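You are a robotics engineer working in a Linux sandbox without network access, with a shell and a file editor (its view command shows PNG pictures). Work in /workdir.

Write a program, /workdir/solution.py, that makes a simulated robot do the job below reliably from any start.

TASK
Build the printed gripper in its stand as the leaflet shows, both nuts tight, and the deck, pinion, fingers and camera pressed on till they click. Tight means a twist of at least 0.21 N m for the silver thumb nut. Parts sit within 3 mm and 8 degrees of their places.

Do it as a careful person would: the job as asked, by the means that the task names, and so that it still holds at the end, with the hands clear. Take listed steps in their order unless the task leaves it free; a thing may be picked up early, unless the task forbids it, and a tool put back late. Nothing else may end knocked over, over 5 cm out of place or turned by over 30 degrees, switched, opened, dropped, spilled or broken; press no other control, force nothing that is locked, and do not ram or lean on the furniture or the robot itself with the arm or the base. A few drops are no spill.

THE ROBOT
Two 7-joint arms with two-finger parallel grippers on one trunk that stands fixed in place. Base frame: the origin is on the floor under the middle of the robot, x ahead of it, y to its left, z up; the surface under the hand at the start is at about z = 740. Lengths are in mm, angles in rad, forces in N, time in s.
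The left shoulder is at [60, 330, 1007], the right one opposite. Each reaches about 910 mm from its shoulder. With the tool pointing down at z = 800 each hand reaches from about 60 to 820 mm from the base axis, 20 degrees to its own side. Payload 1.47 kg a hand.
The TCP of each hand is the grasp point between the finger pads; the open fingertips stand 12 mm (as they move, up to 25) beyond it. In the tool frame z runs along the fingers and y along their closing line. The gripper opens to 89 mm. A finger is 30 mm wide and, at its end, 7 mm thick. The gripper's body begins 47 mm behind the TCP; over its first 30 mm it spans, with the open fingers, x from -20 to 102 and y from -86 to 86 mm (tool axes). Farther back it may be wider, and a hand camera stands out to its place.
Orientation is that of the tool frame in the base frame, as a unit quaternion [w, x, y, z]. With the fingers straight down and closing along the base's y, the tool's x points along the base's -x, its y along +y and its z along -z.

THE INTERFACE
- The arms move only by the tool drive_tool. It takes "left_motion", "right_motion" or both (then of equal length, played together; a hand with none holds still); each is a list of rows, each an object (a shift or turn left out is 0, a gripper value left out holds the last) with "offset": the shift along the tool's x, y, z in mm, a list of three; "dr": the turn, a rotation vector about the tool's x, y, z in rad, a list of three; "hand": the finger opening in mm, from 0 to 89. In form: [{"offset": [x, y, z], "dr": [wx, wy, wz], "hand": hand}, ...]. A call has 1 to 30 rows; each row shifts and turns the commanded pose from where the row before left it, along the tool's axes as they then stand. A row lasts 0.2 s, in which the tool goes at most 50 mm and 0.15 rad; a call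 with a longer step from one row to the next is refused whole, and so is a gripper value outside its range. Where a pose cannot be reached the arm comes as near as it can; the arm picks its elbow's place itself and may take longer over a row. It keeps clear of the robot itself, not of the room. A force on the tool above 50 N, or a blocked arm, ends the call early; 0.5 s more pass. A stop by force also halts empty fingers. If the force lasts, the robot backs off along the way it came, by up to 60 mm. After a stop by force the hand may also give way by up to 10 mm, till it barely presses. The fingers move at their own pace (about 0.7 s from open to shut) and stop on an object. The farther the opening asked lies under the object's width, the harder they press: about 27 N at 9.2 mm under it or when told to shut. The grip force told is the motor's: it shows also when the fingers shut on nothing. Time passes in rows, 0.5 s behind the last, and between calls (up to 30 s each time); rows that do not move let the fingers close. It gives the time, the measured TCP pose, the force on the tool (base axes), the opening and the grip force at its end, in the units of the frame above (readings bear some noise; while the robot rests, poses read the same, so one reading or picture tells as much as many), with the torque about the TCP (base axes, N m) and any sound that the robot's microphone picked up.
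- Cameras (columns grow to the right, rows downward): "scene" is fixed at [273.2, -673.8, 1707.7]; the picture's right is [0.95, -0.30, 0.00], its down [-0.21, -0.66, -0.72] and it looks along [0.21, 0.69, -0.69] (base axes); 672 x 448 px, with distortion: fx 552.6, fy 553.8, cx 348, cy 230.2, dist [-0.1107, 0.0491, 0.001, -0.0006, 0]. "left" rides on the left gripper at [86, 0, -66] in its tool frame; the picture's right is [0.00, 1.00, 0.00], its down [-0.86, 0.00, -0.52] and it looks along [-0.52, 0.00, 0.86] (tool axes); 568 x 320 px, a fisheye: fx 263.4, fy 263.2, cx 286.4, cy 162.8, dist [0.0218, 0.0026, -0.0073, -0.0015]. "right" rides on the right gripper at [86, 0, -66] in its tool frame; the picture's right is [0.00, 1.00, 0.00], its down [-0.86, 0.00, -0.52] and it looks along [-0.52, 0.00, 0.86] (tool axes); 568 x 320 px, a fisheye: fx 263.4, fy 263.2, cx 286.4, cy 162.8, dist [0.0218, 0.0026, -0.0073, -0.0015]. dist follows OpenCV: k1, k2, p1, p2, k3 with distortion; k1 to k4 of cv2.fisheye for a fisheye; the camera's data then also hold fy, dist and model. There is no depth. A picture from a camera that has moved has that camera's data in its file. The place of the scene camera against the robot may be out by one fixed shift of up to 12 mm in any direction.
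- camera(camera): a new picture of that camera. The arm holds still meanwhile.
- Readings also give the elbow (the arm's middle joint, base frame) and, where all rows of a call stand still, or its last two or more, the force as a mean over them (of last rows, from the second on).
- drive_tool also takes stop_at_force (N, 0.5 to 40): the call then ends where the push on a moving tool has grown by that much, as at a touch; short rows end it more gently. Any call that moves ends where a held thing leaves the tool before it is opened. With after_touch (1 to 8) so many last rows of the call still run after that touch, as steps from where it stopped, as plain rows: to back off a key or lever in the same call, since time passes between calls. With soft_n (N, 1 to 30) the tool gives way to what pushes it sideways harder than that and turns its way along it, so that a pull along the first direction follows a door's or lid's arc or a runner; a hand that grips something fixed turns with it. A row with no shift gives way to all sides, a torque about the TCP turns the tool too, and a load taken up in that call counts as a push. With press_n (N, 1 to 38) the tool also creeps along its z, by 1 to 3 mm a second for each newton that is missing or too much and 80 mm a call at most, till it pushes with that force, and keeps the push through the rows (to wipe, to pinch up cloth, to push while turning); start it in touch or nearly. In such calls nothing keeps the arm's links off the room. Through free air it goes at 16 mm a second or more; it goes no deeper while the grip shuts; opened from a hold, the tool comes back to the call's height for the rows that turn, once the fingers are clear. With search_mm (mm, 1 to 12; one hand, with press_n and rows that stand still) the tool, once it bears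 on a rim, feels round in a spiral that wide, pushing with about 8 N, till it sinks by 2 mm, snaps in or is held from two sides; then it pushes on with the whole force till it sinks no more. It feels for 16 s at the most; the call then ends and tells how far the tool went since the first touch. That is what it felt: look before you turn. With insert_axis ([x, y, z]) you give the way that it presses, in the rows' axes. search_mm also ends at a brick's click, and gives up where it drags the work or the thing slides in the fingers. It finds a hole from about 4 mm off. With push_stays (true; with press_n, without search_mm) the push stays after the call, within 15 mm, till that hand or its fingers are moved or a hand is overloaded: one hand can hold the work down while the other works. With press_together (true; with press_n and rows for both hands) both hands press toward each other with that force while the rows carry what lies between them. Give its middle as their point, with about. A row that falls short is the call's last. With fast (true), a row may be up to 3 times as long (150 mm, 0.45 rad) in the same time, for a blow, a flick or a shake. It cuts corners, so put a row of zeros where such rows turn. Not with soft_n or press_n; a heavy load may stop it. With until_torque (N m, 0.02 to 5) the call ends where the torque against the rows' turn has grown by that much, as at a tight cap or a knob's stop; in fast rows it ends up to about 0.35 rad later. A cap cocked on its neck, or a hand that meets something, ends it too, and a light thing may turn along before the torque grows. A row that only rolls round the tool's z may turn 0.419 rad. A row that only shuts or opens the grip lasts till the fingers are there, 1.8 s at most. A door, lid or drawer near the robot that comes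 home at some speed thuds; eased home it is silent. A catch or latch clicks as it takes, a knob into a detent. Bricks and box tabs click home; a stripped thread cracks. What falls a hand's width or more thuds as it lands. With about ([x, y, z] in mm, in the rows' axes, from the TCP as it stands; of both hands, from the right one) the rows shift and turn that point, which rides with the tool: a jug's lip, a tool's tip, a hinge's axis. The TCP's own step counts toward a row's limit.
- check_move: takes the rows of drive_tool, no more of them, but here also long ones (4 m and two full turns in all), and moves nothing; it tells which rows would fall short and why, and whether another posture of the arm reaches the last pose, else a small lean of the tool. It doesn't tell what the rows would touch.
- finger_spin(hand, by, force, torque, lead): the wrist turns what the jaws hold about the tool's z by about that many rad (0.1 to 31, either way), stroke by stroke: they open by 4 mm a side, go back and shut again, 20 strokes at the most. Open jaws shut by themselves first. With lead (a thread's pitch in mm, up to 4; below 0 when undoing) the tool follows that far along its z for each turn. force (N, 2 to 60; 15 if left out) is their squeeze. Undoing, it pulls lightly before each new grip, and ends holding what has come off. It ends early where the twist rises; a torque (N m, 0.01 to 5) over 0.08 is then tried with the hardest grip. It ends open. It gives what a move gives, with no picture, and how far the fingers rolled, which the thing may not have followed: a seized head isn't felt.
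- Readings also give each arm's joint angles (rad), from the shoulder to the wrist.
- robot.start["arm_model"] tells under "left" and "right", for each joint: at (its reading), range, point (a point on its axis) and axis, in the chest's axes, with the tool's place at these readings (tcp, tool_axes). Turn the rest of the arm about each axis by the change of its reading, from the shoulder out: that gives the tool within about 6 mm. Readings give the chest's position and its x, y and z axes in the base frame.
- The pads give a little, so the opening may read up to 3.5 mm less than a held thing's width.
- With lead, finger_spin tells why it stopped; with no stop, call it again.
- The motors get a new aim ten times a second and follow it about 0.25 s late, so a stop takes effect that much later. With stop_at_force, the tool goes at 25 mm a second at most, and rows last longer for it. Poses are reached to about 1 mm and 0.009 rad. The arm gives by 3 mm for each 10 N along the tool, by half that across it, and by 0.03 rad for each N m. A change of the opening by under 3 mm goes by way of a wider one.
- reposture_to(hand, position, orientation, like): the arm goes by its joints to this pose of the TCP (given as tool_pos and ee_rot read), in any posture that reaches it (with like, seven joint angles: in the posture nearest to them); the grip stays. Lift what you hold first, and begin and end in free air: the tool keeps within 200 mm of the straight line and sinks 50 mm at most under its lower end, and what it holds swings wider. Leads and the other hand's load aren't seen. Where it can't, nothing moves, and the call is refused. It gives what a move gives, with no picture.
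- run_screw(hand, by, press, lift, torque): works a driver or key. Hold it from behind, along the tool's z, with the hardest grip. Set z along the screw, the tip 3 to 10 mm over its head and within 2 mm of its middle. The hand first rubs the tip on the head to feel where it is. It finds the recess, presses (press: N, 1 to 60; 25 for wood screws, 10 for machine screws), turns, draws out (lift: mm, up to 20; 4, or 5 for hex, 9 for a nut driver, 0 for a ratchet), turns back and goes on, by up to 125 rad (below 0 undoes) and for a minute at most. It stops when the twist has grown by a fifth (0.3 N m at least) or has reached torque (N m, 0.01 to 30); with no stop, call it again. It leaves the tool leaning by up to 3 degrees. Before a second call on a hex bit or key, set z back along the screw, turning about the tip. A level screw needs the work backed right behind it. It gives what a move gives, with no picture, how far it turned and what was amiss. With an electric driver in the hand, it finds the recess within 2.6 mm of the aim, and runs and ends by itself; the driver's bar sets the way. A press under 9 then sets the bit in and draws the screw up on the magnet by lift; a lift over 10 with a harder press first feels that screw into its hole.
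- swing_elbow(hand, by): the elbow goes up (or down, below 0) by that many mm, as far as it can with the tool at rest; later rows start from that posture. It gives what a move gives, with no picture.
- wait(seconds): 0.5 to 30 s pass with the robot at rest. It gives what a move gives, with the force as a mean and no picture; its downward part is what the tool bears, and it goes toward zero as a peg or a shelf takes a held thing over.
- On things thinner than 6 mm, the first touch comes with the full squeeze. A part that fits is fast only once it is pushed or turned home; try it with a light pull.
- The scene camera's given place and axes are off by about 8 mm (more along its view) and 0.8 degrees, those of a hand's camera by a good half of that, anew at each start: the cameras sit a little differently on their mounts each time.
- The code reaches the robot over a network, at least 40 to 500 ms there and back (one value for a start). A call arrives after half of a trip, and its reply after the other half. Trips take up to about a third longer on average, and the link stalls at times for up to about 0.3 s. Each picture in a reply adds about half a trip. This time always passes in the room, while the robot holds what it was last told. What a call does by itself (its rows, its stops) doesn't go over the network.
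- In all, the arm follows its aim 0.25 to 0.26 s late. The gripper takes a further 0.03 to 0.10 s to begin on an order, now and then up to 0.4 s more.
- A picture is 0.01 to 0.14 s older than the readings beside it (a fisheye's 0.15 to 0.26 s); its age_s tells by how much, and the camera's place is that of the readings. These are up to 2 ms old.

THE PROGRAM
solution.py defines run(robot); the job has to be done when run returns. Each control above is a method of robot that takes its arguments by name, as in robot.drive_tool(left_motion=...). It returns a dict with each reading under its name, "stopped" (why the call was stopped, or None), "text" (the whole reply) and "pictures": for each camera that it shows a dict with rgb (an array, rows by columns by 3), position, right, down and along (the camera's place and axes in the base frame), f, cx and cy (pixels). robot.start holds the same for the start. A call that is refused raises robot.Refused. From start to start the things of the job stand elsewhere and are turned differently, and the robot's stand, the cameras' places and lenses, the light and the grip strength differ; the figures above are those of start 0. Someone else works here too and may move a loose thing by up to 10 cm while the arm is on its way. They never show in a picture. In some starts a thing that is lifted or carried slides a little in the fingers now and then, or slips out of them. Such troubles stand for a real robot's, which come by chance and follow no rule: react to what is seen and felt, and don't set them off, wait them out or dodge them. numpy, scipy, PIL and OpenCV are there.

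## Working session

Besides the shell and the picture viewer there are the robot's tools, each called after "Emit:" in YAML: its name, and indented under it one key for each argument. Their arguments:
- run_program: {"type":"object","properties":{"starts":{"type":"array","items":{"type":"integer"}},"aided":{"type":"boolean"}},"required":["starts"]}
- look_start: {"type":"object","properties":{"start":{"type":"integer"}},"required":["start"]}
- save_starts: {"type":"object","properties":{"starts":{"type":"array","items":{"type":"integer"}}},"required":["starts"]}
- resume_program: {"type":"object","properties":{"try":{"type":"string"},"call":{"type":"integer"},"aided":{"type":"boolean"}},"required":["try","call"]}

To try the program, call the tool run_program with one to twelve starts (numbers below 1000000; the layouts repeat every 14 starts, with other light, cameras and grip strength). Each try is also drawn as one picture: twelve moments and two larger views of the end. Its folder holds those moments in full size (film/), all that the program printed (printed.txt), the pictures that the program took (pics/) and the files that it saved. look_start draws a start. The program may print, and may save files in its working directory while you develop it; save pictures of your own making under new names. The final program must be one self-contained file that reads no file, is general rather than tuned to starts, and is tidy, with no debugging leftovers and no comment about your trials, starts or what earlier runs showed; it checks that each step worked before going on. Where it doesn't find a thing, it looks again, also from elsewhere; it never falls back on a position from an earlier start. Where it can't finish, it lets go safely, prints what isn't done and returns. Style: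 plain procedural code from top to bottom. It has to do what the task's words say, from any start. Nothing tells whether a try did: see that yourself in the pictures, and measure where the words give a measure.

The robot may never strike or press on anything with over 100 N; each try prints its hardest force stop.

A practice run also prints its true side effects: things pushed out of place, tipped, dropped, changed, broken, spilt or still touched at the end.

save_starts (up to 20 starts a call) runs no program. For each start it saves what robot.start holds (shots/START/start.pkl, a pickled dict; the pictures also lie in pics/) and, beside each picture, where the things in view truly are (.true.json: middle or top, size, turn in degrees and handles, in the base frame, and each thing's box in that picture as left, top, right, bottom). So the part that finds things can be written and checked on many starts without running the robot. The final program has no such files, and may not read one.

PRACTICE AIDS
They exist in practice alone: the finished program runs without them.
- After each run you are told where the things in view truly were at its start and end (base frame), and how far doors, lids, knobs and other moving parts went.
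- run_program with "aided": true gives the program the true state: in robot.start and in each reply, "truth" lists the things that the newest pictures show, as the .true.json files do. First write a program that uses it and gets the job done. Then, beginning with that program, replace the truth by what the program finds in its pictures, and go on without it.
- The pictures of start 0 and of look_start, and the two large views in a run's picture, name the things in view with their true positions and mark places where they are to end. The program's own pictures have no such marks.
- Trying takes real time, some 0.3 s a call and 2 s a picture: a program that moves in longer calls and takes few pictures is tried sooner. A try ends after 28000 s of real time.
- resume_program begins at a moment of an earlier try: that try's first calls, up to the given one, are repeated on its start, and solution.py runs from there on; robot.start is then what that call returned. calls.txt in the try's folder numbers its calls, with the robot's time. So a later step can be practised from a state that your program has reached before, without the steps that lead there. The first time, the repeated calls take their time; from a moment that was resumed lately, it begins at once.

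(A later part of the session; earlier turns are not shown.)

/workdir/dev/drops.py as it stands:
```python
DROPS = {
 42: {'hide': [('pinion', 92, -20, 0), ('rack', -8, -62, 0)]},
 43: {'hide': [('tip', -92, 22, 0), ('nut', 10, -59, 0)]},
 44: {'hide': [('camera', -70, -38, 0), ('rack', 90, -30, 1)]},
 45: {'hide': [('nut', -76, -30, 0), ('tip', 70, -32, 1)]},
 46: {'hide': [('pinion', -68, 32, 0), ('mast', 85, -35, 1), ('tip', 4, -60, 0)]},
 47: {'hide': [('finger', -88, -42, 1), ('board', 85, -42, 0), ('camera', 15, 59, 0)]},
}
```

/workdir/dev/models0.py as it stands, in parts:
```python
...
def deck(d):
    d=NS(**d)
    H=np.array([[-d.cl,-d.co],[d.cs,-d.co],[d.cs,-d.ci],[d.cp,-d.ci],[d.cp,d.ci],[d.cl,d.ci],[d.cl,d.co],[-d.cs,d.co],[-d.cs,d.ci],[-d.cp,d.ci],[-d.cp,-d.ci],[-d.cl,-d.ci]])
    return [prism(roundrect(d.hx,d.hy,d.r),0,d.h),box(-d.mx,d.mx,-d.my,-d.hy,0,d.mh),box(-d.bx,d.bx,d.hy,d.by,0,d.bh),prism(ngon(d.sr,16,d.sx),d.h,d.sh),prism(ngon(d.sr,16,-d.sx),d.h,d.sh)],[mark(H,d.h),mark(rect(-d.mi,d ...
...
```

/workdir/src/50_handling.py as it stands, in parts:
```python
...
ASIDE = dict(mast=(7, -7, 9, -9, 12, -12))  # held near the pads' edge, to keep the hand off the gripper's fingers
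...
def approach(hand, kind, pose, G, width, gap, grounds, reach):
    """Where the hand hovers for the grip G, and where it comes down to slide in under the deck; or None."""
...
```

```bash
cd /workdir
for s in 42 43 44 45 46 47; do echo "#### $s"; grep -E "HID|SLIDE|PRINT|find_fallen|study|plan_fetch" runs/028_start$s/dev.txt | cut -c1-210 | head -42; done
```

```text
#### 42
[59] plan_fetch rack 0s ('left', 'tilt', 0, 'w', 8.2, 'to', array([390.,  -0.]), 'lean', 0)
[77] plan_fetch cover 0s ('left', 'tilt', 0, 'w', 54, 'to', array([ 370., -220.]), 'lean', 0)
[158] HIDE the fingers did not shut on the pinion
[203] study pinion 2s 0.7 [446. 344. 751.] lean 0 TRUE [([447.0, 344.0, 751.0], 0)]
[220] HIDDEN pinion [ 92. -20.   0.  -0.  -0.  75.]
[237] HIDDEN rack [  -8.  -62.    0.    0.    0. -165.]
[257] PRINT pinion: no pinion was seen
[302] study pinion 2s 0.67 [585.  48. 751.] lean 0 TRUE [([586.0, 48.0, 751.0], 0)]
[312] study rack 5s 0.59 [391.   0. 759.] lean 0 TRUE [([392.0, -1.0, 759.0], 0), ([544.0, 148.0, 759.0], 0)]
[322] study rack 6s 0.6 [543. 148. 759.] lean 0 TRUE [([392.0, -1.0, 759.0], 0), ([544.0, 148.0, 759.0], 0)]
[322] plan_fetch pinion 6s ('left', 'tilt', 0, 'w', np.float64(16.11125470496603), 'to', array([490.,  60.]), 'lean', 0)
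[328] PRINT pinion: the pinion is not as it was
[373] study pinion 2s 0.68 [585.  48. 751.] lean 0 TRUE [([586.0, 48.0, 751.0], 0)]
[373] plan_fetch pinion 4s ('left', 'tilt', 0, 'w', np.float64(16.11125470496603), 'to', array([490.,  60.]), 'lean', 0)
[379] PRINT pinion: the pinion is not as it was
[424] study pinion 2s 0.67 [585.  48. 751.] lean 0 TRUE [([586.0, 48.0, 751.0], 0)]
[424] plan_fetch pinion 4s ('left', 'tilt', 0, 'w', np.float64(16.11125470496603), 'to', array([490.,  60.]), 'lean', 0)
[430] PRINT pinion: the pinion is not as it was
[475] study pinion 2s 0.66 [585.  48. 751.] lean 0 TRUE [([586.0, 48.0, 751.0], 0)]
[475] plan_fetch pinion 4s ('left', 'tilt', 0, 'w', np.float64(16.11125470496603), 'to', array([490.,  60.]), 'lean', 0)
[481] PRINT pinion: the pinion is not as it was
[526] study pinion 2s 0.7 [585.  48. 751.] lean 0 TRUE [([586.0, 48.0, 751.0], 0)]
[526] plan_fetch pinion 5s ('left', 'tilt', 0, 'w', np.float64(16.11125470496603), 'to', array([490.,  60.]), 'lean', 0)
[532] PRINT pinion: the pinion is not as it was
[577] study pinion 2s 0.68 [586.  48. 751.] lean 0 TRUE [([586.0, 48.0, 751.0], 0)]
[577] plan_fetch pinion 5s ('left', 'tilt', 0, 'w', np.float64(16.11125470496603), 'to', array([490.,  60.]), 'lean', 0)
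[583] PRINT pinion: the pinion is not as it was
[583] PRINT FAILED the pinion could not be put in
[590] PRINT undone ['pinion', 'back rack', 'front rack', 'cover', 'right nut', 'left nut', 'right finger', 'left finger', 'right tip', 'left tip', 'board', 'mast', 'camera']
#### 43
[59] plan_fetch rack 0s ('left', 'tilt', 0, 'w', 8.2, 'to', array([410.,  80.]), 'lean', 0)
[77] plan_fetch tip 0s ('left', 'tilt', 0, 'w', 22.7, 'to', array([370.,  20.]), 'lean', 0)
[125] PRINT motor: the motor is not as it was
[167] study motor 2s 0.65 [602. 400. 770.] lean 0 TRUE [([603.0, 401.0, 770.0], 0)]
[212] HIDDEN tip [-92.  22.   0.  -0.   0. -60.]
[230] HIDDEN nut [ 10. -59.   0.  -0.   0. -90.]
[374] plan_fetch nut 0s ('right', 'tilt', 0, 'w', 28, 'to', array([470.,  80.]), 'lean', 0)
[417] PRINT left nut: no nut was seen
[463] study nut 2s 0.61 [545. 130. 752.] lean 0 TRUE [([545.0, 131.0, 751.0], 0), ([604.0, 66.0, 825.0], 0)]
[473] study tip 2s 0.78 [370.  19. 753.] lean 0 TRUE [([627.0, 232.0, 752.0], 0), ([371.0, 20.0, 752.0], 0)]
[483] study tip 2s 0.67 [626. 231. 753.] lean 0 TRUE [([627.0, 232.0, 752.0], 0), ([371.0, 20.0, 752.0], 0)]
[483] plan_fetch nut 7s ('left', 'tilt', 15, 'w', np.float64(27.200000000000006), 'to', array([470.,  80.]), 'lean', 0)
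[496] SLIDE IN nut True 8 tilt 15
[550] plan_fetch finger 0s ('right', 'tilt', 0, 'w', 15.8, 'to', array([470.,  80.]), 'lean', 0)
[617] plan_fetch tip 4s ('left', 'tilt', 15, 'w', np.float64(22.700000000000003), 'to', array([450.,  60.]), 'lean', 0)
[629] SLIDE IN tip True 16 tilt 15
[718] plan_fetch mast 0s ('right', 'tilt', 0, 'w', 12, 'to', array([470.,  20.]), 'lean', 0)
[796] PRINT undone []
#### 44
[90] plan_fetch motor 0s ('left', 'tilt', 15, 'w', 35, 'to', array([490.,  20.]), 'lean', 0)
[152] HIDDEN camera [-70. -38.   0.   0.  -0.  -0.]
[171] HIDDEN rack [107. -21.  27.  24. -88.  24.]
[201] PRINT pinion: the fingers met something over the pinion
[247] study pinion 2s 0.58 [537. 177. 751.] lean 0 TRUE [([537.0, 176.0, 751.0], 0)]
[259] study rack 5s 0.53 [550. 476. 759.] lean 0 TRUE [([551.0, 475.0, 759.0], 0), ([562.0, 169.0, 748.0], 149)]
[269] study rack 8s 0.45 [561. 171. 747.] lean 148 TRUE [([551.0, 475.0, 759.0], 0), ([562.0, 169.0, 748.0], 149)]
[279] study camera 2s 0.43 [566. 312. 753.] lean 0 TRUE [([566.0, 311.0, 753.0], 0)]
[279] plan_fetch pinion 3s ('left', 'tilt', 0, 'w', np.float64(16.2), 'to', array([490.,  20.]), 'lean', 0)
[344] plan_fetch rack 4s ('left', 'tilt', 2, 'w', np.float64(8.3), 'to', array([490.,   1.]), 'lean', 90)
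[353] SLIDE IN rack False 24 tilt 2
[354] PRINT front rack: the fingers did not shut on the rack
[400] study rack 7s 0.48 [562. 170. 747.] lean 148 TRUE [([622.0, 232.0, 815.0], 0), ([562.0, 169.0, 748.0], 149)]
[400] plan_fetch rack 2s ('left', 'tilt', 13, 'w', np.float64(8.3), 'to', array([490.,   1.]), 'lean', 90)
[404] PRINT front rack: the rack is not as it was
[450] study rack 6s 0.6 [562. 170. 747.] lean 148 TRUE [([622.0, 232.0, 815.0], 0), ([562.0, 169.0, 748.0], 149)]
[450] plan_fetch rack 3s ('left', 'tilt', 2, 'w', np.float64(8.3), 'to', array([490.,   1.]), 'lean', 90)
[458] SLIDE IN rack False 24 tilt 2
[459] PRINT front rack: the fingers did not shut on the rack
[505] study rack 6s 0.51 [562. 170. 747.] lean 148 TRUE [([622.0, 232.0, 815.0], 0), ([562.0, 169.0, 748.0], 149)]
[505] plan_fetch rack 3s ('left', 'tilt', 2, 'w', np.float64(8.3), 'to', array([490.,   1.]), 'lean', 90)
[513] SLIDE IN rack False 24 tilt 2
[514] PRINT front rack: the fingers did not shut on the rack
[560] study rack 6s 0.51 [562. 170. 747.] lean 148 TRUE [([622.0, 232.0, 815.0], 0), ([562.0, 169.0, 748.0], 149)]
[560] plan_fetch rack 3s ('left', 'tilt', 2, 'w', np.float64(8.3), 'to', array([490.,   1.]), 'lean', 90)
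[571] SLIDE IN rack True 24 tilt 2
[590] study rack 5s 0.67 [488.   9. 747.] lean 148 TRUE [([622.0, 232.0, 815.0], 0), ([489.0, 8.0, 748.0], 149)]
[590] plan_fetch rack 1s ('left', 'tilt', 2, 'w', np.float64(12.8), 'to', array([480.,   4.]), 'lean', 90)
[621] study rack 5s 0.64 [496.  31. 747.] lean 148 TRUE [([622.0, 232.0, 815.0], 0), ([496.0, 29.0, 748.0], 149)]
[621] plan_fetch rack 1s ('left', 'tilt', 2, 'w', np.float64(12.8), 'to', array([480.,   4.]), 'lean', 90)
[652] study rack 5s 0.67 [497.  31. 747.] lean 148 TRUE [([622.0, 232.0, 815.0], 0), ([497.0, 29.0, 748.0], 149)]
[652] plan_fetch rack 1s ('left', 'tilt', 2, 'w', np.float64(12.8), 'to', array([480.,   4.]), 'lean', 90)
[683] study rack 4s 0.66 [497.  34. 747.] lean 148 TRUE [([622.0, 232.0, 815.0], 0), ([497.0, 32.0, 748.0], 149)]
[683] plan_fetch rack 1s ('left', 'tilt', 2, 'w', np.float64(12.8), 'to', array([480.,   4.]), 'lean', 90)
[714] study rack 4s 0.66 [495.  30. 747.] lean 148 TRUE [([622.0, 232.0, 815.0], 0), ([495.0, 28.0, 748.0], 149)]
[714] plan_fetch rack 1s ('left', 'tilt', 2, 'w', np.float64(12.8), 'to', array([480.,   4.]), 'lean', 90)
[745] study rack 4s 0.63 [497.  33. 747.] lean 148 TRUE [([622.0, 232.0, 815.0], 0), ([497.0, 31.0, 748.0], 149)]
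[745] plan_fetch rack 1s ('left', 'tilt', 2, 'w', np.float64(12.8), 'to', array([480.,   4.]), 'lean', 90)
[776] study rack 5s 0.64 [497.  31. 747.] lean 148 TRUE [([622.0, 232.0, 815.0], 0), ([497.0, 30.0, 748.0], 149)]
[776] plan_fetch rack 1s ('left', 'tilt', 2, 'w', np.float64(12.8), 'to', array([480.,   4.]), 'lean', 90)
[807] study rack 5s 0.64 [498.  32. 747.] lean 148 TRUE [([622.0, 232.0, 815.0], 0), ([498.0, 30.0, 748.0], 149)]
[807] PRINT front rack: the rack could not be taken
#### 45
[59] plan_fetch cover 1s ('left', 'tilt', 16, 'w', 54, 'to', array([ 370., -140.]), 'lean', 0)
[135] HIDE the nut is not as it was
[181] study nut 2s 0.55 [ 665. -183.  752.] lean 0 TRUE [([439.0, 255.0, 751.0], 0), ([664.0, -183.0, 751.0], 0)]
[192] study nut 1s 0.53 [439. 254. 752.] lean 0 TRUE [([439.0, 255.0, 751.0], 0), ([664.0, -183.0, 751.0], 0)]
[209] HIDDEN nut [-76. -30.  -0.  -0.  -0. 135.]
[228] HIDDEN tip [ 64. -21.   8.  91. -52.  91.]
[350] plan_fetch nut 0s ('right', 'tilt', 0, 'w', 28, 'to', array([490.,  20.]), 'lean', 0)
[400] PRINT left nut: no nut was seen
[446] study nut 2s 0.11 [ 577. -341.  754.] lean 90 TRUE [([575.0, 217.0, 751.0], 0), ([603.0, 66.0, 825.0], 0)]
[457] study tip 3s 0.78 [698.  88. 753.] lean 0 TRUE [([546.0, 82.0, 752.0], 180), ([698.0, 89.0, 752.0], 0)]
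[469] study tip 2s 0.69 [546.  81. 753.] lean 180 TRUE [([546.0, 82.0, 752.0], 180), ([698.0, 89.0, 752.0], 0)]
[488] find_fallen 12s [] TRUE [([575.0, 217.0, 751.0], 0), ([603.0, 66.0, 825.0], 0)]
[488] PRINT left nut: no nut was seen
[535] study tip 2s 0.67 [546.  81. 753.] lean 180 TRUE [([546.0, 82.0, 752.0], 180), ([698.0, 89.0, 752.0], 0)]
[554] find_fallen 12s [] TRUE [([575.0, 217.0, 751.0], 0), ([603.0, 66.0, 825.0], 0)]
[554] PRINT left nut: no nut was seen
[600] study nut 2s 0.05 [ 625. -388.  754.] lean 90 TRUE [([575.0, 217.0, 751.0], 0), ([603.0, 66.0, 825.0], 0)]
[613] study tip 2s 0.66 [546.  81. 753.] lean 180 TRUE [([546.0, 82.0, 752.0], 180), ([698.0, 89.0, 752.0], 0)]
[632] find_fallen 14s [] TRUE [([575.0, 217.0, 751.0], 0), ([603.0, 66.0, 825.0], 0)]
[632] PRINT left nut: no nut was seen
[678] study nut 2s 0.12 [ 605. -333.  754.] lean 90 TRUE [([575.0, 217.0, 751.0], 0), ([603.0, 66.0, 825.0], 0)]
[691] study tip 2s 0.65 [546.  81. 753.] lean 180 TRUE [([546.0, 82.0, 752.0], 180), ([698.0, 89.0, 752.0], 0)]
[710] find_fallen 15s [] TRUE [([575.0, 217.0, 751.0], 0), ([603.0, 66.0, 825.0], 0)]
[710] PRINT left nut: no nut was seen
[757] study tip 2s 0.67 [546.  81. 753.] lean 180 TRUE [([546.0, 82.0, 752.0], 180), ([698.0, 89.0, 752.0], 0)]
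[776] find_fallen 15s [] TRUE [([575.0, 217.0, 751.0], 0), ([603.0, 66.0, 825.0], 0)]
[776] PRINT left nut: no nut was seen
[823] study tip 2s 0.65 [546.  81. 753.] lean 180 TRUE [([546.0, 82.0, 752.0], 180), ([698.0, 89.0, 752.0], 0)]
[842] find_fallen 14s [] TRUE [([575.0, 217.0, 751.0], 0), ([603.0, 66.0, 825.0], 0)]
[842] PRINT left nut: no nut was seen
[842] PRINT FAILED the left nut could not be put in
[867] plan_fetch finger 0s ('right', 'tilt', 0, 'w', 15.8, 'to', array([470.,  20.]), 'lean', 0)
[936] plan_fetch tip 2s ('left', 'tilt', 30, 'w', np.float64(16.8), 'to', array([470.,  32.]), 'lean', 90)
[968] study tip 2s 0.68 [470.  22. 752.] lean 90 TRUE [([470.0, 23.0, 752.0], 90), ([602.0, 122.0, 868.0], 2)]
[968] plan_fetch tip 0s ('left', 'tilt', 30, 'w', np.float64(16.8), 'to', array([470.,  20.]), 'lean', 0)
[999] study tip 2s 0.75 [470.  21. 753.] lean 0 TRUE [([469.0, 22.0, 752.0], 0), ([602.0, 122.0, 868.0], 2)]
[1109] plan_fetch mast 0s ('right', 'tilt', 15, 'w', 12, 'to', array([470.,  20.]), 'lean', 0)
[1158] plan_fetch camera 0s ('right', 'tilt', 0, 'w', 26, 'to', array([470.,  20.]), 'lean', 0)
[1204] PRINT undone ['left nut']
#### 46
[59] plan_fetch rack 0s ('left', 'tilt', 0, 'w', 8.2, 'to', array([390.,  20.]), 'lean', 0)
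[77] plan_fetch cover 0s ('left', 'tilt', 5, 'w', 54, 'to', array([ 370., -220.]), 'lean', 0)
[95] plan_fetch camera 0s ('left', 'tilt', 0, 'w', 26, 'to', array([370., 120.]), 'lean', 0)
[141] plan_fetch motor 0s ('left', 'tilt', 15, 'w', 35, 'to', array([450., 100.]), 'lean', 0)
[202] HIDDEN pinion [-68.  32.   0.  -0.   0. -15.]
[221] HIDDEN mast [ 59. -20.   6.  81.  47.  47.]
[238] HIDDEN tip [  4. -60.   0.   0.   0.  90.]
[259] PRINT pinion: no pinion was seen
[305] study tip 2s 0.66 [ 661. -175.  753.] lean 0 TRUE [([545.0, 137.0, 752.0], 0), ([661.0, -175.0, 752.0], 0)]
[316] study tip 2s 0.6 [544. 136. 753.] lean 0 TRUE [([545.0, 137.0, 752.0], 0), ([661.0, -175.0, 752.0], 0)]
[326] study mast 1s 0.81 [562.  60. 746.] lean 90 TRUE [([563.0, 60.0, 746.0], 90)]
[345] find_fallen 10s [(np.float64(0.75), array([637., 206., 751.]), 'lean', 1)] TRUE [([637.0, 206.0, 751.0], 0)]
[345] plan_fetch pinion 5s ('left', 'tilt', 16, 'w', np.float64(16.200000000000003), 'to', array([450., 100.]), 'lean', 0)
[356] SLIDE IN pinion True 16 tilt 15
[376] study pinion 2s 0.74 [450. 100. 751.] lean 0 TRUE [([450.0, 100.0, 751.0], 0)]
[579] plan_fetch tip 1s ('left', 'tilt', 0, 'w', np.float64(22.7), 'to', array([470.,  20.]), 'lean', 0)
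[640] plan_fetch tip 0s ('right', 'tilt', 0, 'w', 16.8, 'to', array([470.,  20.]), 'lean', 0)
[687] plan_fetch board 0s ('right', 'tilt', 15, 'w', 40, 'to', array([470.,  40.]), 'lean', 90)
[697] PRINT board: the fingers did not shut on the board
[735] study board 0s 0.72 [776. -45. 747.] lean 90 TRUE [([777.0, -45.0, 746.0], 90)]
[746] study mast 1s 0.79 [562.  60. 746.] lean 90 TRUE [([563.0, 60.0, 746.0], 90)]
[746] plan_fetch board 0s ('right', 'tilt', 15, 'w', 40, 'to', array([470.,  40.]), 'lean', 90)
[811] plan_fetch mast 1s ('left', 'tilt', 30, 'w', np.float64(12.0), 'to', array([470.,  20.]), 'lean', 0)
[823] SLIDE IN mast True 24 tilt 30
[845] study mast 1s 0.74 [471.  19. 770.] lean 0 TRUE [([472.0, 19.0, 769.0], 0)]
[903] PRINT undone []
#### 47
[59] plan_fetch cover 1s ('left', 'tilt', 10, 'w', 54, 'to', array([ 430., -160.]), 'lean', 0)
[77] plan_fetch nut 1s ('left', 'tilt', 15, 'w', 28, 'to', array([550., -40.]), 'lean', 0)
[94] plan_fetch tip 0s ('right', 'tilt', 0, 'w', 22.7, 'to', array([370.,  20.]), 'lean', 0)
[112] plan_fetch board 0s ('left', 'tilt', 15, 'w', 36, 'to', array([ 547., -110.]), 'lean', 90)
[141] PRINT case: the case slipped out of the fingers
[187] study case 7s 0.15 [ 570. -238.  764.] lean 165 TRUE [([432.0, 128.0, 762.0], 90)]
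[207] find_fallen 39s [] TRUE [([432.0, 128.0, 762.0], 90)]
[207] PRINT case: no case was seen
[252] study case 5s 0.58 [432. 127. 762.] lean 90 TRUE [([432.0, 128.0, 762.0], 90)]
[252] plan_fetch case 1s ('left', 'tilt', 30, 'w', np.float64(56.0), 'to', array([470., 260.]), 'lean', 0)
[282] study case 7s 0.63 [449. 248. 764.] lean 0 TRUE [([449.0, 249.0, 764.0], 0)]
[282] plan_fetch case 0s ('left', 'tilt', 0, 'w', 56, 'to', array([470., 260.]), 'lean', 0)
[311] study case 5s 0.65 [470. 260. 764.] lean 0 TRUE [([470.0, 262.0, 764.0], 0)]
[386] HIDDEN finger [-73. -17.  13.  91.  52. -91.]
[386] HIDE no way board
[404] HIDDEN camera [  15.   59.    0.    0.    0. -105.]
[426] plan_fetch pinion 0s ('left', 'tilt', 15, 'w', 16.2, 'to', array([450.,  20.]), 'lean', 0)
[623] PRINT left finger: no finger was seen
[670] study finger 4s 0.65 [564. 227. 753.] lean 90 TRUE [([613.0, 113.0, 847.0], 2), ([564.0, 228.0, 753.0], 90)]
[683] study camera 1s 0.61 [686.  68. 753.] lean 0 TRUE [([686.0, 69.0, 753.0], 0)]
[683] plan_fetch finger 2s ('left', 'tilt', 60, 'w', np.float64(35.0), 'to', array([470.,  20.]), 'lean', 0)
[695] SLIDE IN finger True 16 tilt 60
[714] study finger 4s 0.68 [471.  20. 769.] lean 0 TRUE [([613.0, 113.0, 847.0], 2), ([471.0, 21.0, 769.0], 0)]
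[764] plan_fetch tip 0s ('right', 'tilt', 0, 'w', 22.7, 'to', array([470.,  20.]), 'lean', 0)
[983] PRINT board: the board did not go in
[1037] study board 1s 0.68 [470. -47. 747.] lean 90 TRUE [([471.0, -46.0, 746.0], 90)]
[1084] plan_fetch mast 0s ('right', 'tilt', 15, 'w', 12, 'to', array([470.,  20.]), 'lean', 0)
[1161] PRINT undone []
```

```bash
cd /workdir; ls; wc -l src/*
```

```text
__pycache__
dev
pics
runs
shots
solution.py
src
start0
tmp
   85 src/10_head.py
  145 src/20_shapes.py
  129 src/25_arms.py
  139 src/30_vision.py
  246 src/35_find.py
  173 src/40_travel.py
  209 src/45_survey.py
  465 src/50_handling.py
  397 src/60_build.py
 1988 total
```

```bash
cd /workdir; cat src/10_head.py src/20_shapes.py src/25_arms.py
```

```text
"""Builds the printed gripper in its stand, step by step as the leaflet shows.

Every part is found by fitting its shape to the edges in the hand cameras' pictures.
The left hand puts the parts in from straight above. A part that it cannot take like
that is first set down in front of the stand, by either hand.

Poses are 4 x 4 matrices. Lengths are in mm, angles in degrees, joint angles in rad.
"""
import contextlib
import functools
import itertools
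import re

import cv2
import numpy as np
from scipy import ndimage, optimize, spatial
from scipy.spatial.transform import Rotation

HANDS = ("left", "right")
W = {}  # the robot, its last readings and all that is known of the table


class Trouble(Exception):
    """A step did not work."""


class Refusal(Trouble):
    """The robot would not make a move."""


SETBACKS = (Trouble, ValueError, IndexError)  # the last two come from pictures in which nothing can be fitted


# ---------------------------------------------------------------- poses

def shift(x=0.0, y=0.0, z=0.0):
    T = np.eye(4)
    T[:3, 3] = x, y, z
    return T


def turn(x=0.0, y=0.0, z=0.0):
    T = np.eye(4)
    T[:3, :3] = cv2.Rodrigues(np.radians([x, y, z]))[0]
    return T


def nudge(v):
    return shift(*v[:3]) @ turn(*v[3:6])


def raised(T, by):
    return shift(z=by) @ T


def inv(T):
    return np.linalg.inv(T)


def apply(T, points):
    return np.asarray(points, float) @ T[:3, :3].T + T[:3, 3]


def rotvec(T):
    return np.degrees(Rotation.from_matrix(T[:3, :3]).as_rotvec())


def wrap(angle, period=360.0):
    return (angle + period / 2) % period - period / 2


def heading(T):
    return np.degrees(np.arctan2(T[1, 0], T[0, 0]))


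def lean(T):
    return np.degrees(np.arccos(np.clip(T[2, 2], -1, 1)))


def apart(A, B):
    return np.hypot(*(A[:2, 3] - B[:2, 3]))


DOWN, HALF_TURN = turn(y=180), turn(z=180)


# ---------------------------------------------------------------- shapes

def rect(x0, x1, y0, y1):
    return np.array([[x0, y0], [x1, y0], [x1, y1], [x0, y1]], float)


def circle(r, x=0.0, n=20):
    a = np.arange(n) * 2 * np.pi / n
    return np.c_[x + r * np.cos(a), r * np.sin(a)]


def rounded(hx, hy, r, n=3):
    corners = []
    for k, (sx, sy) in enumerate([(1, 1), (-1, 1), (-1, -1), (1, -1)]):
        a = (k + np.arange(n + 1) / n) * np.pi / 2
        corners.append(np.c_[sx * (hx - r) + r * np.cos(a), sy * (hy - r) + r * np.sin(a)])
    return np.vstack(corners)


def level(outline, z):
    return np.c_[np.asarray(outline, float), np.full(len(outline), float(z))]


def prism(outline, z0, z1, top=None):
    return np.stack([level(outline, z0), level(outline if top is None else top, z1)])


def box(x0, x1, y0, y1, z0, z1, taper=0.0):
    return prism(rect(x0, x1, y0, y1), z0, z1, rect(x0 + taper, x1 - taper, y0 + taper, y1 - taper))


def faces(solid):
    """The normals and offsets of a convex solid's faces: sides, bottom, top."""
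    low, high = solid
    normals = np.cross(np.roll(low, -1, 0) - low, high - low)
    normals = np.vstack([normals / np.linalg.norm(normals, axis=1, keepdims=True), [0, 0, -1], [0, 0, 1]])
    return normals, np.sum(normals * np.vstack([low, low[:1], high[:1]]), axis=1)


def within(hulls, points, margin=0.0):
    return np.any([np.all(points @ n.T <= d + margin, axis=-1) for n, d in hulls], axis=0)


def shape(solids, marks=(), step=1.5):
    """Convex solids and outlines drawn on them, with points along their edges and over their skin."""
    hulls = [faces(s) for s in solids]
    facing = [(0, np.sign(m[0, 1]), 0) if np.ptp(m[:, 2]) else (0, 0, 1 if m[0, 2] else -1) for m in marks]
    lines = [(a, b, n, n) for m, n in zip(marks, facing) for a, b in zip(m, np.roll(m, -1, 0))]
    skin = []
    for (low, high), (n, _) in zip(solids, hulls):
        for i in range(len(low)):
            lines += [(low[i - 1], low[i], n[:-2][i - 1], n[-2]), (high[i - 1], high[i], n[:-2][i - 1], n[-1]),
                      (low[i], high[i], n[i], n[:-2][i - 1])]
        lo, hi = low.min(0), np.maximum(low.max(0), high.max(0))
        grid = np.stack(np.meshgrid(*[np.linspace(a + 0.6, b - 0.6, 2 + int((b - a) / (2.5 * step)))
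                                      for a, b in zip(lo, hi)]), -1).reshape(-1, 3)
        skin.append(grid[within([faces((low, high))], grid) & ~within([faces((low, high))], grid, -2.5)])
    lines = np.array(lines, float)
    length = np.linalg.norm(lines[:, 1] - lines[:, 0], axis=1)
    counts = np.maximum(1, np.round(length / step)).astype(int)
    start, end, n1, n2 = np.repeat(lines, counts, 0).transpose(1, 0, 2)
    points = start + np.concatenate([(np.arange(k) + 0.5) / k for k in counts])[:, None] * (end - start)
    along = (end - start) / np.repeat(length, counts)[:, None]
    a = (np.arange(24)[:, None] + 0.5) * np.pi / 12
    ring = n1[:, None] * np.cos(a) + np.cross(along, n1)[:, None] * np.sin(a)
    filled = within(hulls, points[:, None] + 0.2 * ring).mean(1)
    drawn = np.all(n1 == n2, axis=1)
    smooth = (np.sum(n1 * n2, axis=1) > 0.85) & ~drawn
    keep = drawn | (filled < 0.47) | (smooth & (filled < 0.55))
    corners = np.vstack([s.reshape(-1, 3) for s in solids])
    return dict(solids=solids, hulls=hulls, corners=corners, skin=np.vstack(skin), points=points[keep],
                along=along[keep], n1=n1[keep], n2=n2[keep], smooth=smooth[keep], drawn=drawn[keep],
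                middle=(corners.min(0) + corners.max(0)) / 2, size=np.ptp(corners, axis=0))


def part_shapes():
    """Each part as it sits in the gripper, its origin under its middle. x is to the right, y to the back."""
    pocket = [[-28.8, -22.8], [18.9, -22.8], [28.8, -12.9], [28.8, 22.8], [-28.8, 22.8]]
    key = [[18.9, -22.8], [28.8, -22.8], [28.8, -12.9]]
    keyed_wall = [[18.4, -22], [18.6, -22], [28, -12.6], [28, 22], [18.4, 22]]
    channel = np.array([[-46.5, -23.3], [28.3, -23.3], [28.3, -9.8], [15.9, -9.8], [15.9, 9.8], [46.5, 9.8]])
    motor = rounded(17.35, 17.35, 3.8, 1)
    slot = rect(13.3, 46.9, 14.1, 23.3)
    tooth = level([[9.1, -1.85], [13.9, -0.35], [13.9, 0.35], [9.1, 1.85]], 0)
    rack_tooth = np.array([[-2.35, -1.8], [-0.55, -6.3], [0.55, -6.3], [2.35, -1.8]])
    return dict(
        stand=shape([box(-49.7, 49.7, -41.7, 41.7, 0, 8), box(49.7, 71.8, -11.7, 11.7, 0, 4.5),
                     box(-71.8, -49.7, -11.7, 11.7, 0, 4.5), box(-36, 36, -30, -22.8, 8, 16),
                     box(-36, 36, 22.8, 30, 8, 16), box(-36, -28.8, -22.8, 22.8, 8, 16),
                     box(28.8, 36, -22.8, 22.8, 8, 16), prism(key, 8, 16)],
                    [level(pocket, 8), level(rect(-36, 36, -30, 30), 8)], 2.5),
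        case=shape([box(-18.4, 18.4, -22, 22, 0, 5), box(-18.4, 18.4, -22, -18.1, 5, 10),
                    box(-18.4, 18.4, 18.1, 22, 5, 10), box(-28, -18.4, -22, 22, 0, 42), prism(keyed_wall, 0, 42),
                    box(20.2, 26.2, -3, 3, 42, 46.3), box(20.2, 26.2, -3, 3, 46.3, 47.4, 1),
                    box(-26.2, -20.2, -7, 7, 42, 46.3), box(-26.2, -20.2, -7, 7, 46.3, 47.4, 1)], step=2),
        motor=shape([prism(motor, 0, 33.7), prism(circle(11), 33.7, 36), prism(circle(2.45, n=12), 36, 59.7)],
                    [level(motor, 9.3), level(motor, 25.8)], 2),
        deck=shape([prism(rounded(84, 27, 6.4), 0, 18.8), box(-11, 11, -48, -27, 0, 15.5),
                    box(-23, 23, 27, 42.5, 0, 15.5), prism(circle(2.9, 74, 12), 18.8, 30),
                    prism(circle(2.9, -74, 12), 18.8, 30)],
                   [level(np.vstack([channel, -channel]), 18.8), level(rect(-6.3, 6.3, -44.4, -31.8), 15.5),
                    level(rect(-18.3, 18.3, 35.5, 37.5), 15.5)], 2.5),
        pinion=shape([prism(circle(9.6), 0, 9.6), prism(circle(8.1), 9.6, 21)]
                     + [prism(apply(turn(z=30 * k), tooth)[:, :2], 0, 9.6) for k in range(12)],
                     [level(circle(2.75, n=12), z) for z in (0, 21)]),
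        rack=shape([box(-27, 27, -1.8, 6.5, 0, 10.3), box(15.3, 27, -1.7, 6.5, 10.3, 36.3),
                    box(15.3, 27, -1.7, 6.5, 36.3, 38, 1.3)]
                   + [prism(rack_tooth + [-24.6 + 2 * np.pi * k, 0], 0, 10.3) for k in range(8)]),
        cover=shape([prism(rounded(84, 27, 6.6), 0, 5)],
                    [level(m, 5) for m in (slot, -slot, circle(8.65), circle(3.3, 74, 12), circle(3.3, -74, 12))], 2),
        nut=shape([prism(circle(7.5), 0, 12.7), prism(circle(13.6), 12.7, 22.8)],
                  [level(circle(3.5, n=12), z) for z in (0, 22.8)]),
        finger=shape([box(-13, 13, -17.5, 17.5, 0, 18.8), box(-13, -3.2, -17.5, -1.7, 18.8, 56.5),
                      box(-13, -3.2, -17.5, -1.7, 56.5, 58, 1.5)], [level(rect(-3.4, 9.1, 4.9, 13.9), 0)]),
        tip=shape([box(-8.4, 8.4, -11.35, 11.35, 0, 23.2), box(-8.4, 8.4, -11.35, 11.35, 23.2, 25, 1.5)],
                  [level(rect(-5.4, 5.4, -8.4, 8.4), 0)]),
        board=shape([box(-17.9, 17.9, -0.8, 0.8, 0, 40), box(-11, 11, -6.4, 6.4, 22, 37.8)],
                    [level(rect(-15.9, 15.9, 1.1, 8.2), y)[:, [0, 2, 1]] for y in (-0.8, 0.8)]),
        mast=shape([box(-6, 6, -6, 6, 0, 50), prism(circle(3.85, n=16), 50, 57.8),
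                    prism(circle(3.85, n=16), 57.8, 59, circle(2.8, n=16))]),
        camera=shape([prism(circle(13), 0, 18.3), prism(circle(13), 18.3, 20, circle(12)),
                      prism(circle(6.8), 20, 25.6)], [level(circle(4.2, n=12), 0)]),
        block=shape([box(-52.5, 52.5, -18, 18, 0, 12)], step=2.5),
        rest=shape([box(-60, 60, -30, 30, 0, 4), box(-60, -50, -30, 30, 4, 14), box(50, 60, -30, 30, 4, 14)], step=2.5))


SHAPES = part_shapes()


def fingertip(opening):
    """How far the fingertips stand beyond the TCP."""
    return -25.0 + 50.0 * np.sqrt(1 - ((opening - 22.0) / 100.0) ** 2)


def hand_solids(opening):
    """The fingers and the gripper's body in the tool frame."""
    y, z = opening / 2, fingertip(opening)
    solids = [box(-29, 29, -52, 52, -75, -44), box(-38, 38, -52, 52, -185, -75), box(-57, -30, -25, 25, -119, -79),
              box(72, 109, -14, 14, -98, -61), box(30, 75, -6, 6, -122, -80)]
    for x, y0, y1, z0, z1 in ((16, 0, 6.7, -39, 0), (9, 6.7, 12.5, -39, -9), (15, 0, 15, -70, -39),
                              (8, 15, 30, -72, -48), (8, 30, 50, -85, -57)):
        solids += [box(-x, x, y + y0, y + y1, z + z0, z + z1), box(-x, x, -y - y1, -y - y0, z + z0, z + z1)]
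    return solids


# ---------------------------------------------------------------- the arms

def command(name, **arguments):
    """Calls one of the robot's controls, keeps its readings and notices a part that has left the fingers."""
    try:
        W["read"] = getattr(W["robot"], name)(**arguments)
    except W["robot"].Refused as refusal:
        raise Refusal(f"{name} was refused: {refusal}")
    W["heard"] += str(W["read"].get("heard") or "")
    for thing in filter(None, map(held_by, HANDS)):
        if opening_of(thing["hand"]) < thing["width"] - 5:
            forget(thing)
            W["fallen"].add(thing["kind"])
            W["aim"].clear()
            raise Trouble(f"the {thing['kind']} slipped out of the fingers")
    return W["read"]


def held_by(hand):
    return next((t for t in W["things"] if t["hand"] == hand), None)


def forget(thing):
    W["things"] = [t for t in W["things"] if t is not thing]


def tool_pose(hand):
    """The tool's pose as its camera has it: the arm's own readings are out by a millimetre or two."""
    T = shift(*W["read"][hand + "_tool_pos"] + W["bias"][hand])
    T[:3, :3] = Rotation.from_quat(np.roll(W["read"][hand + "_ee_rot"], -1)).as_matrix()
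    return T


def opening_of(hand):
    return W["read"][hand + "_grip_width"]


def joints_of(hand):
    return np.array(W["read"][hand + "_joint angles"], float)


def shoulder(hand):
    return np.add(W["arms"][hand]["point"][0], W["chest"])


def forward(hand, q):
    """The tool's pose at these joint angles, and a point and the direction of each joint's axis."""
    model, R, t = W["arms"][hand], np.eye(3), W["chest"]
    points, axes = np.array(model["point"], float), np.array(model["axis"], float)
    for i in range(7):
        step = cv2.Rodrigues(axes[i] * (q[i] - model["at"][i]))[0]
        points[i], axes[i], t = R @ points[i] + t, R @ axes[i], R @ (points[i] - step @ points[i]) + t
        R = R @ step
    T = shift(*R @ model["tcp"] + t)
    T[:3, :3] = R @ np.transpose(model["tool_axes"])
    return T, points, axes


def posture(hand, T):
    """Joint angles that reach T with the elbow up and some room to spare, or None."""
    side = -1 if hand == "left" else 1
    out = T[:3, 3] - 250 * T[:3, 2] - shoulder(hand)
    if np.linalg.norm(out) > 735:
        return None
    bearing = np.degrees(np.arctan2(out[1], out[0]))
    upright = T @ DOWN
    twist = np.degrees(np.arctan2(upright[1, 0] - upright[0, 1], upright[0, 0] + upright[1, 1]))
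    q = np.array([side * np.radians(bearing), 0.4, 0, 1.6, 0, 1.1, -side * np.radians(wrap(twist - 180 - bearing))])
    low, high = np.transpose(W["arms"][hand]["range"]) + [[0.1], [-0.1]]
    low[3], low[2], high[2] = 0.6, 0, 0
    for _ in range(40):
        now, points, axes = forward(hand, q)
        error = np.r_[T[:3, 3] - now[:3, 3], 300 * cv2.Rodrigues(T[:3, :3] @ now[:3, :3].T)[0][:, 0]]
        if np.linalg.norm(error) < 1:
            return q
        J = np.r_[np.cross(axes, now[:3, 3] - points).T, 300 * axes.T] * (high > low)
        step = J.T @ np.linalg.solve(J @ J.T + 100 * np.eye(6), error)
        q = np.clip(q + step * min(1, 0.4 / np.abs(step).max()), low, high)
        if not low[6] < q[6] < high[6] and np.linalg.norm(error[:3]) < 20:  # the elbow makes up for the wrist's stop
            low[2], high[2], low[6], high[6] = -0.5, 0.5, q[6], q[6]
    return None


def aim_of(hand):
    """The pose that the arm was last told to hold, from which its next row starts."""
    return shift(*W["bias"][hand]) @ W["aim"][hand] if hand in W["aim"] else tool_pose(hand)


def move(hand, T, step=20.0, rest=0, **options):
    """Moves the tool straight to T, step mm in a row, and rests for some rows. Returns why it was stopped, or None."""
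    start = aim_of(hand)
    way, spin = T[:3, 3] - start[:3, 3], np.radians(rotvec(inv(start) @ T))
    n = int(max(np.linalg.norm(way) / step, np.linalg.norm(spin) / 0.08)) + 1
    rows = [dict(offset=(way / n @ start[:3, :3] @ cv2.Rodrigues(spin * i / n)[0]).tolist(), dr=(spin / n).tolist())
            for i in range(n)] + [dict(offset=[0, 0, 0])] * rest
    for first in range(0, len(rows), 30):
        stopped = command("drive_tool", **{hand + "_motion": rows[first:first + 30]}, **options)["stopped"]
        if stopped:
            share = (tool_pose(hand) - start)[:3, 3] @ way / max(way @ way, 1e-6)
            T = shift(*way * share) @ start @ turn(*np.degrees(spin) * np.clip(share, 0, 1))
            break
    W["aim"][hand] = shift(*-W["bias"][hand]) @ T
    return stopped


def carry(hand, T, **options):
    stopped = move(hand, T, **options)
    if stopped:
        raise Trouble(f"the {hand} hand was stopped: {stopped}")


def reposture(hand, T, joints):
    """Takes the arm to T by its joints. Returns why it was stopped, or None."""
    aim = shift(*-W["bias"][hand]) @ T
    quaternion = np.roll(Rotation.from_matrix(aim[:3, :3]).as_quat(), 1)
    stopped = command("reposture_to", hand=hand, position=aim[:3, 3].tolist(), orientation=quaternion.tolist(),
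                      like=joints.tolist())["stopped"]
    W["aim"][hand] = shift(*-W["bias"][hand]) @ tool_pose(hand) if stopped else aim
    return stopped


def relax(hand):
    """Lets the arm rest where it is, without pushing."""
    reposture(hand, tool_pose(hand), joints_of(hand))


def set_grip(hand, opening):
    command("drive_tool", **{hand + "_motion": [dict(hand=float(np.clip(opening, 0, 89)))]})
```

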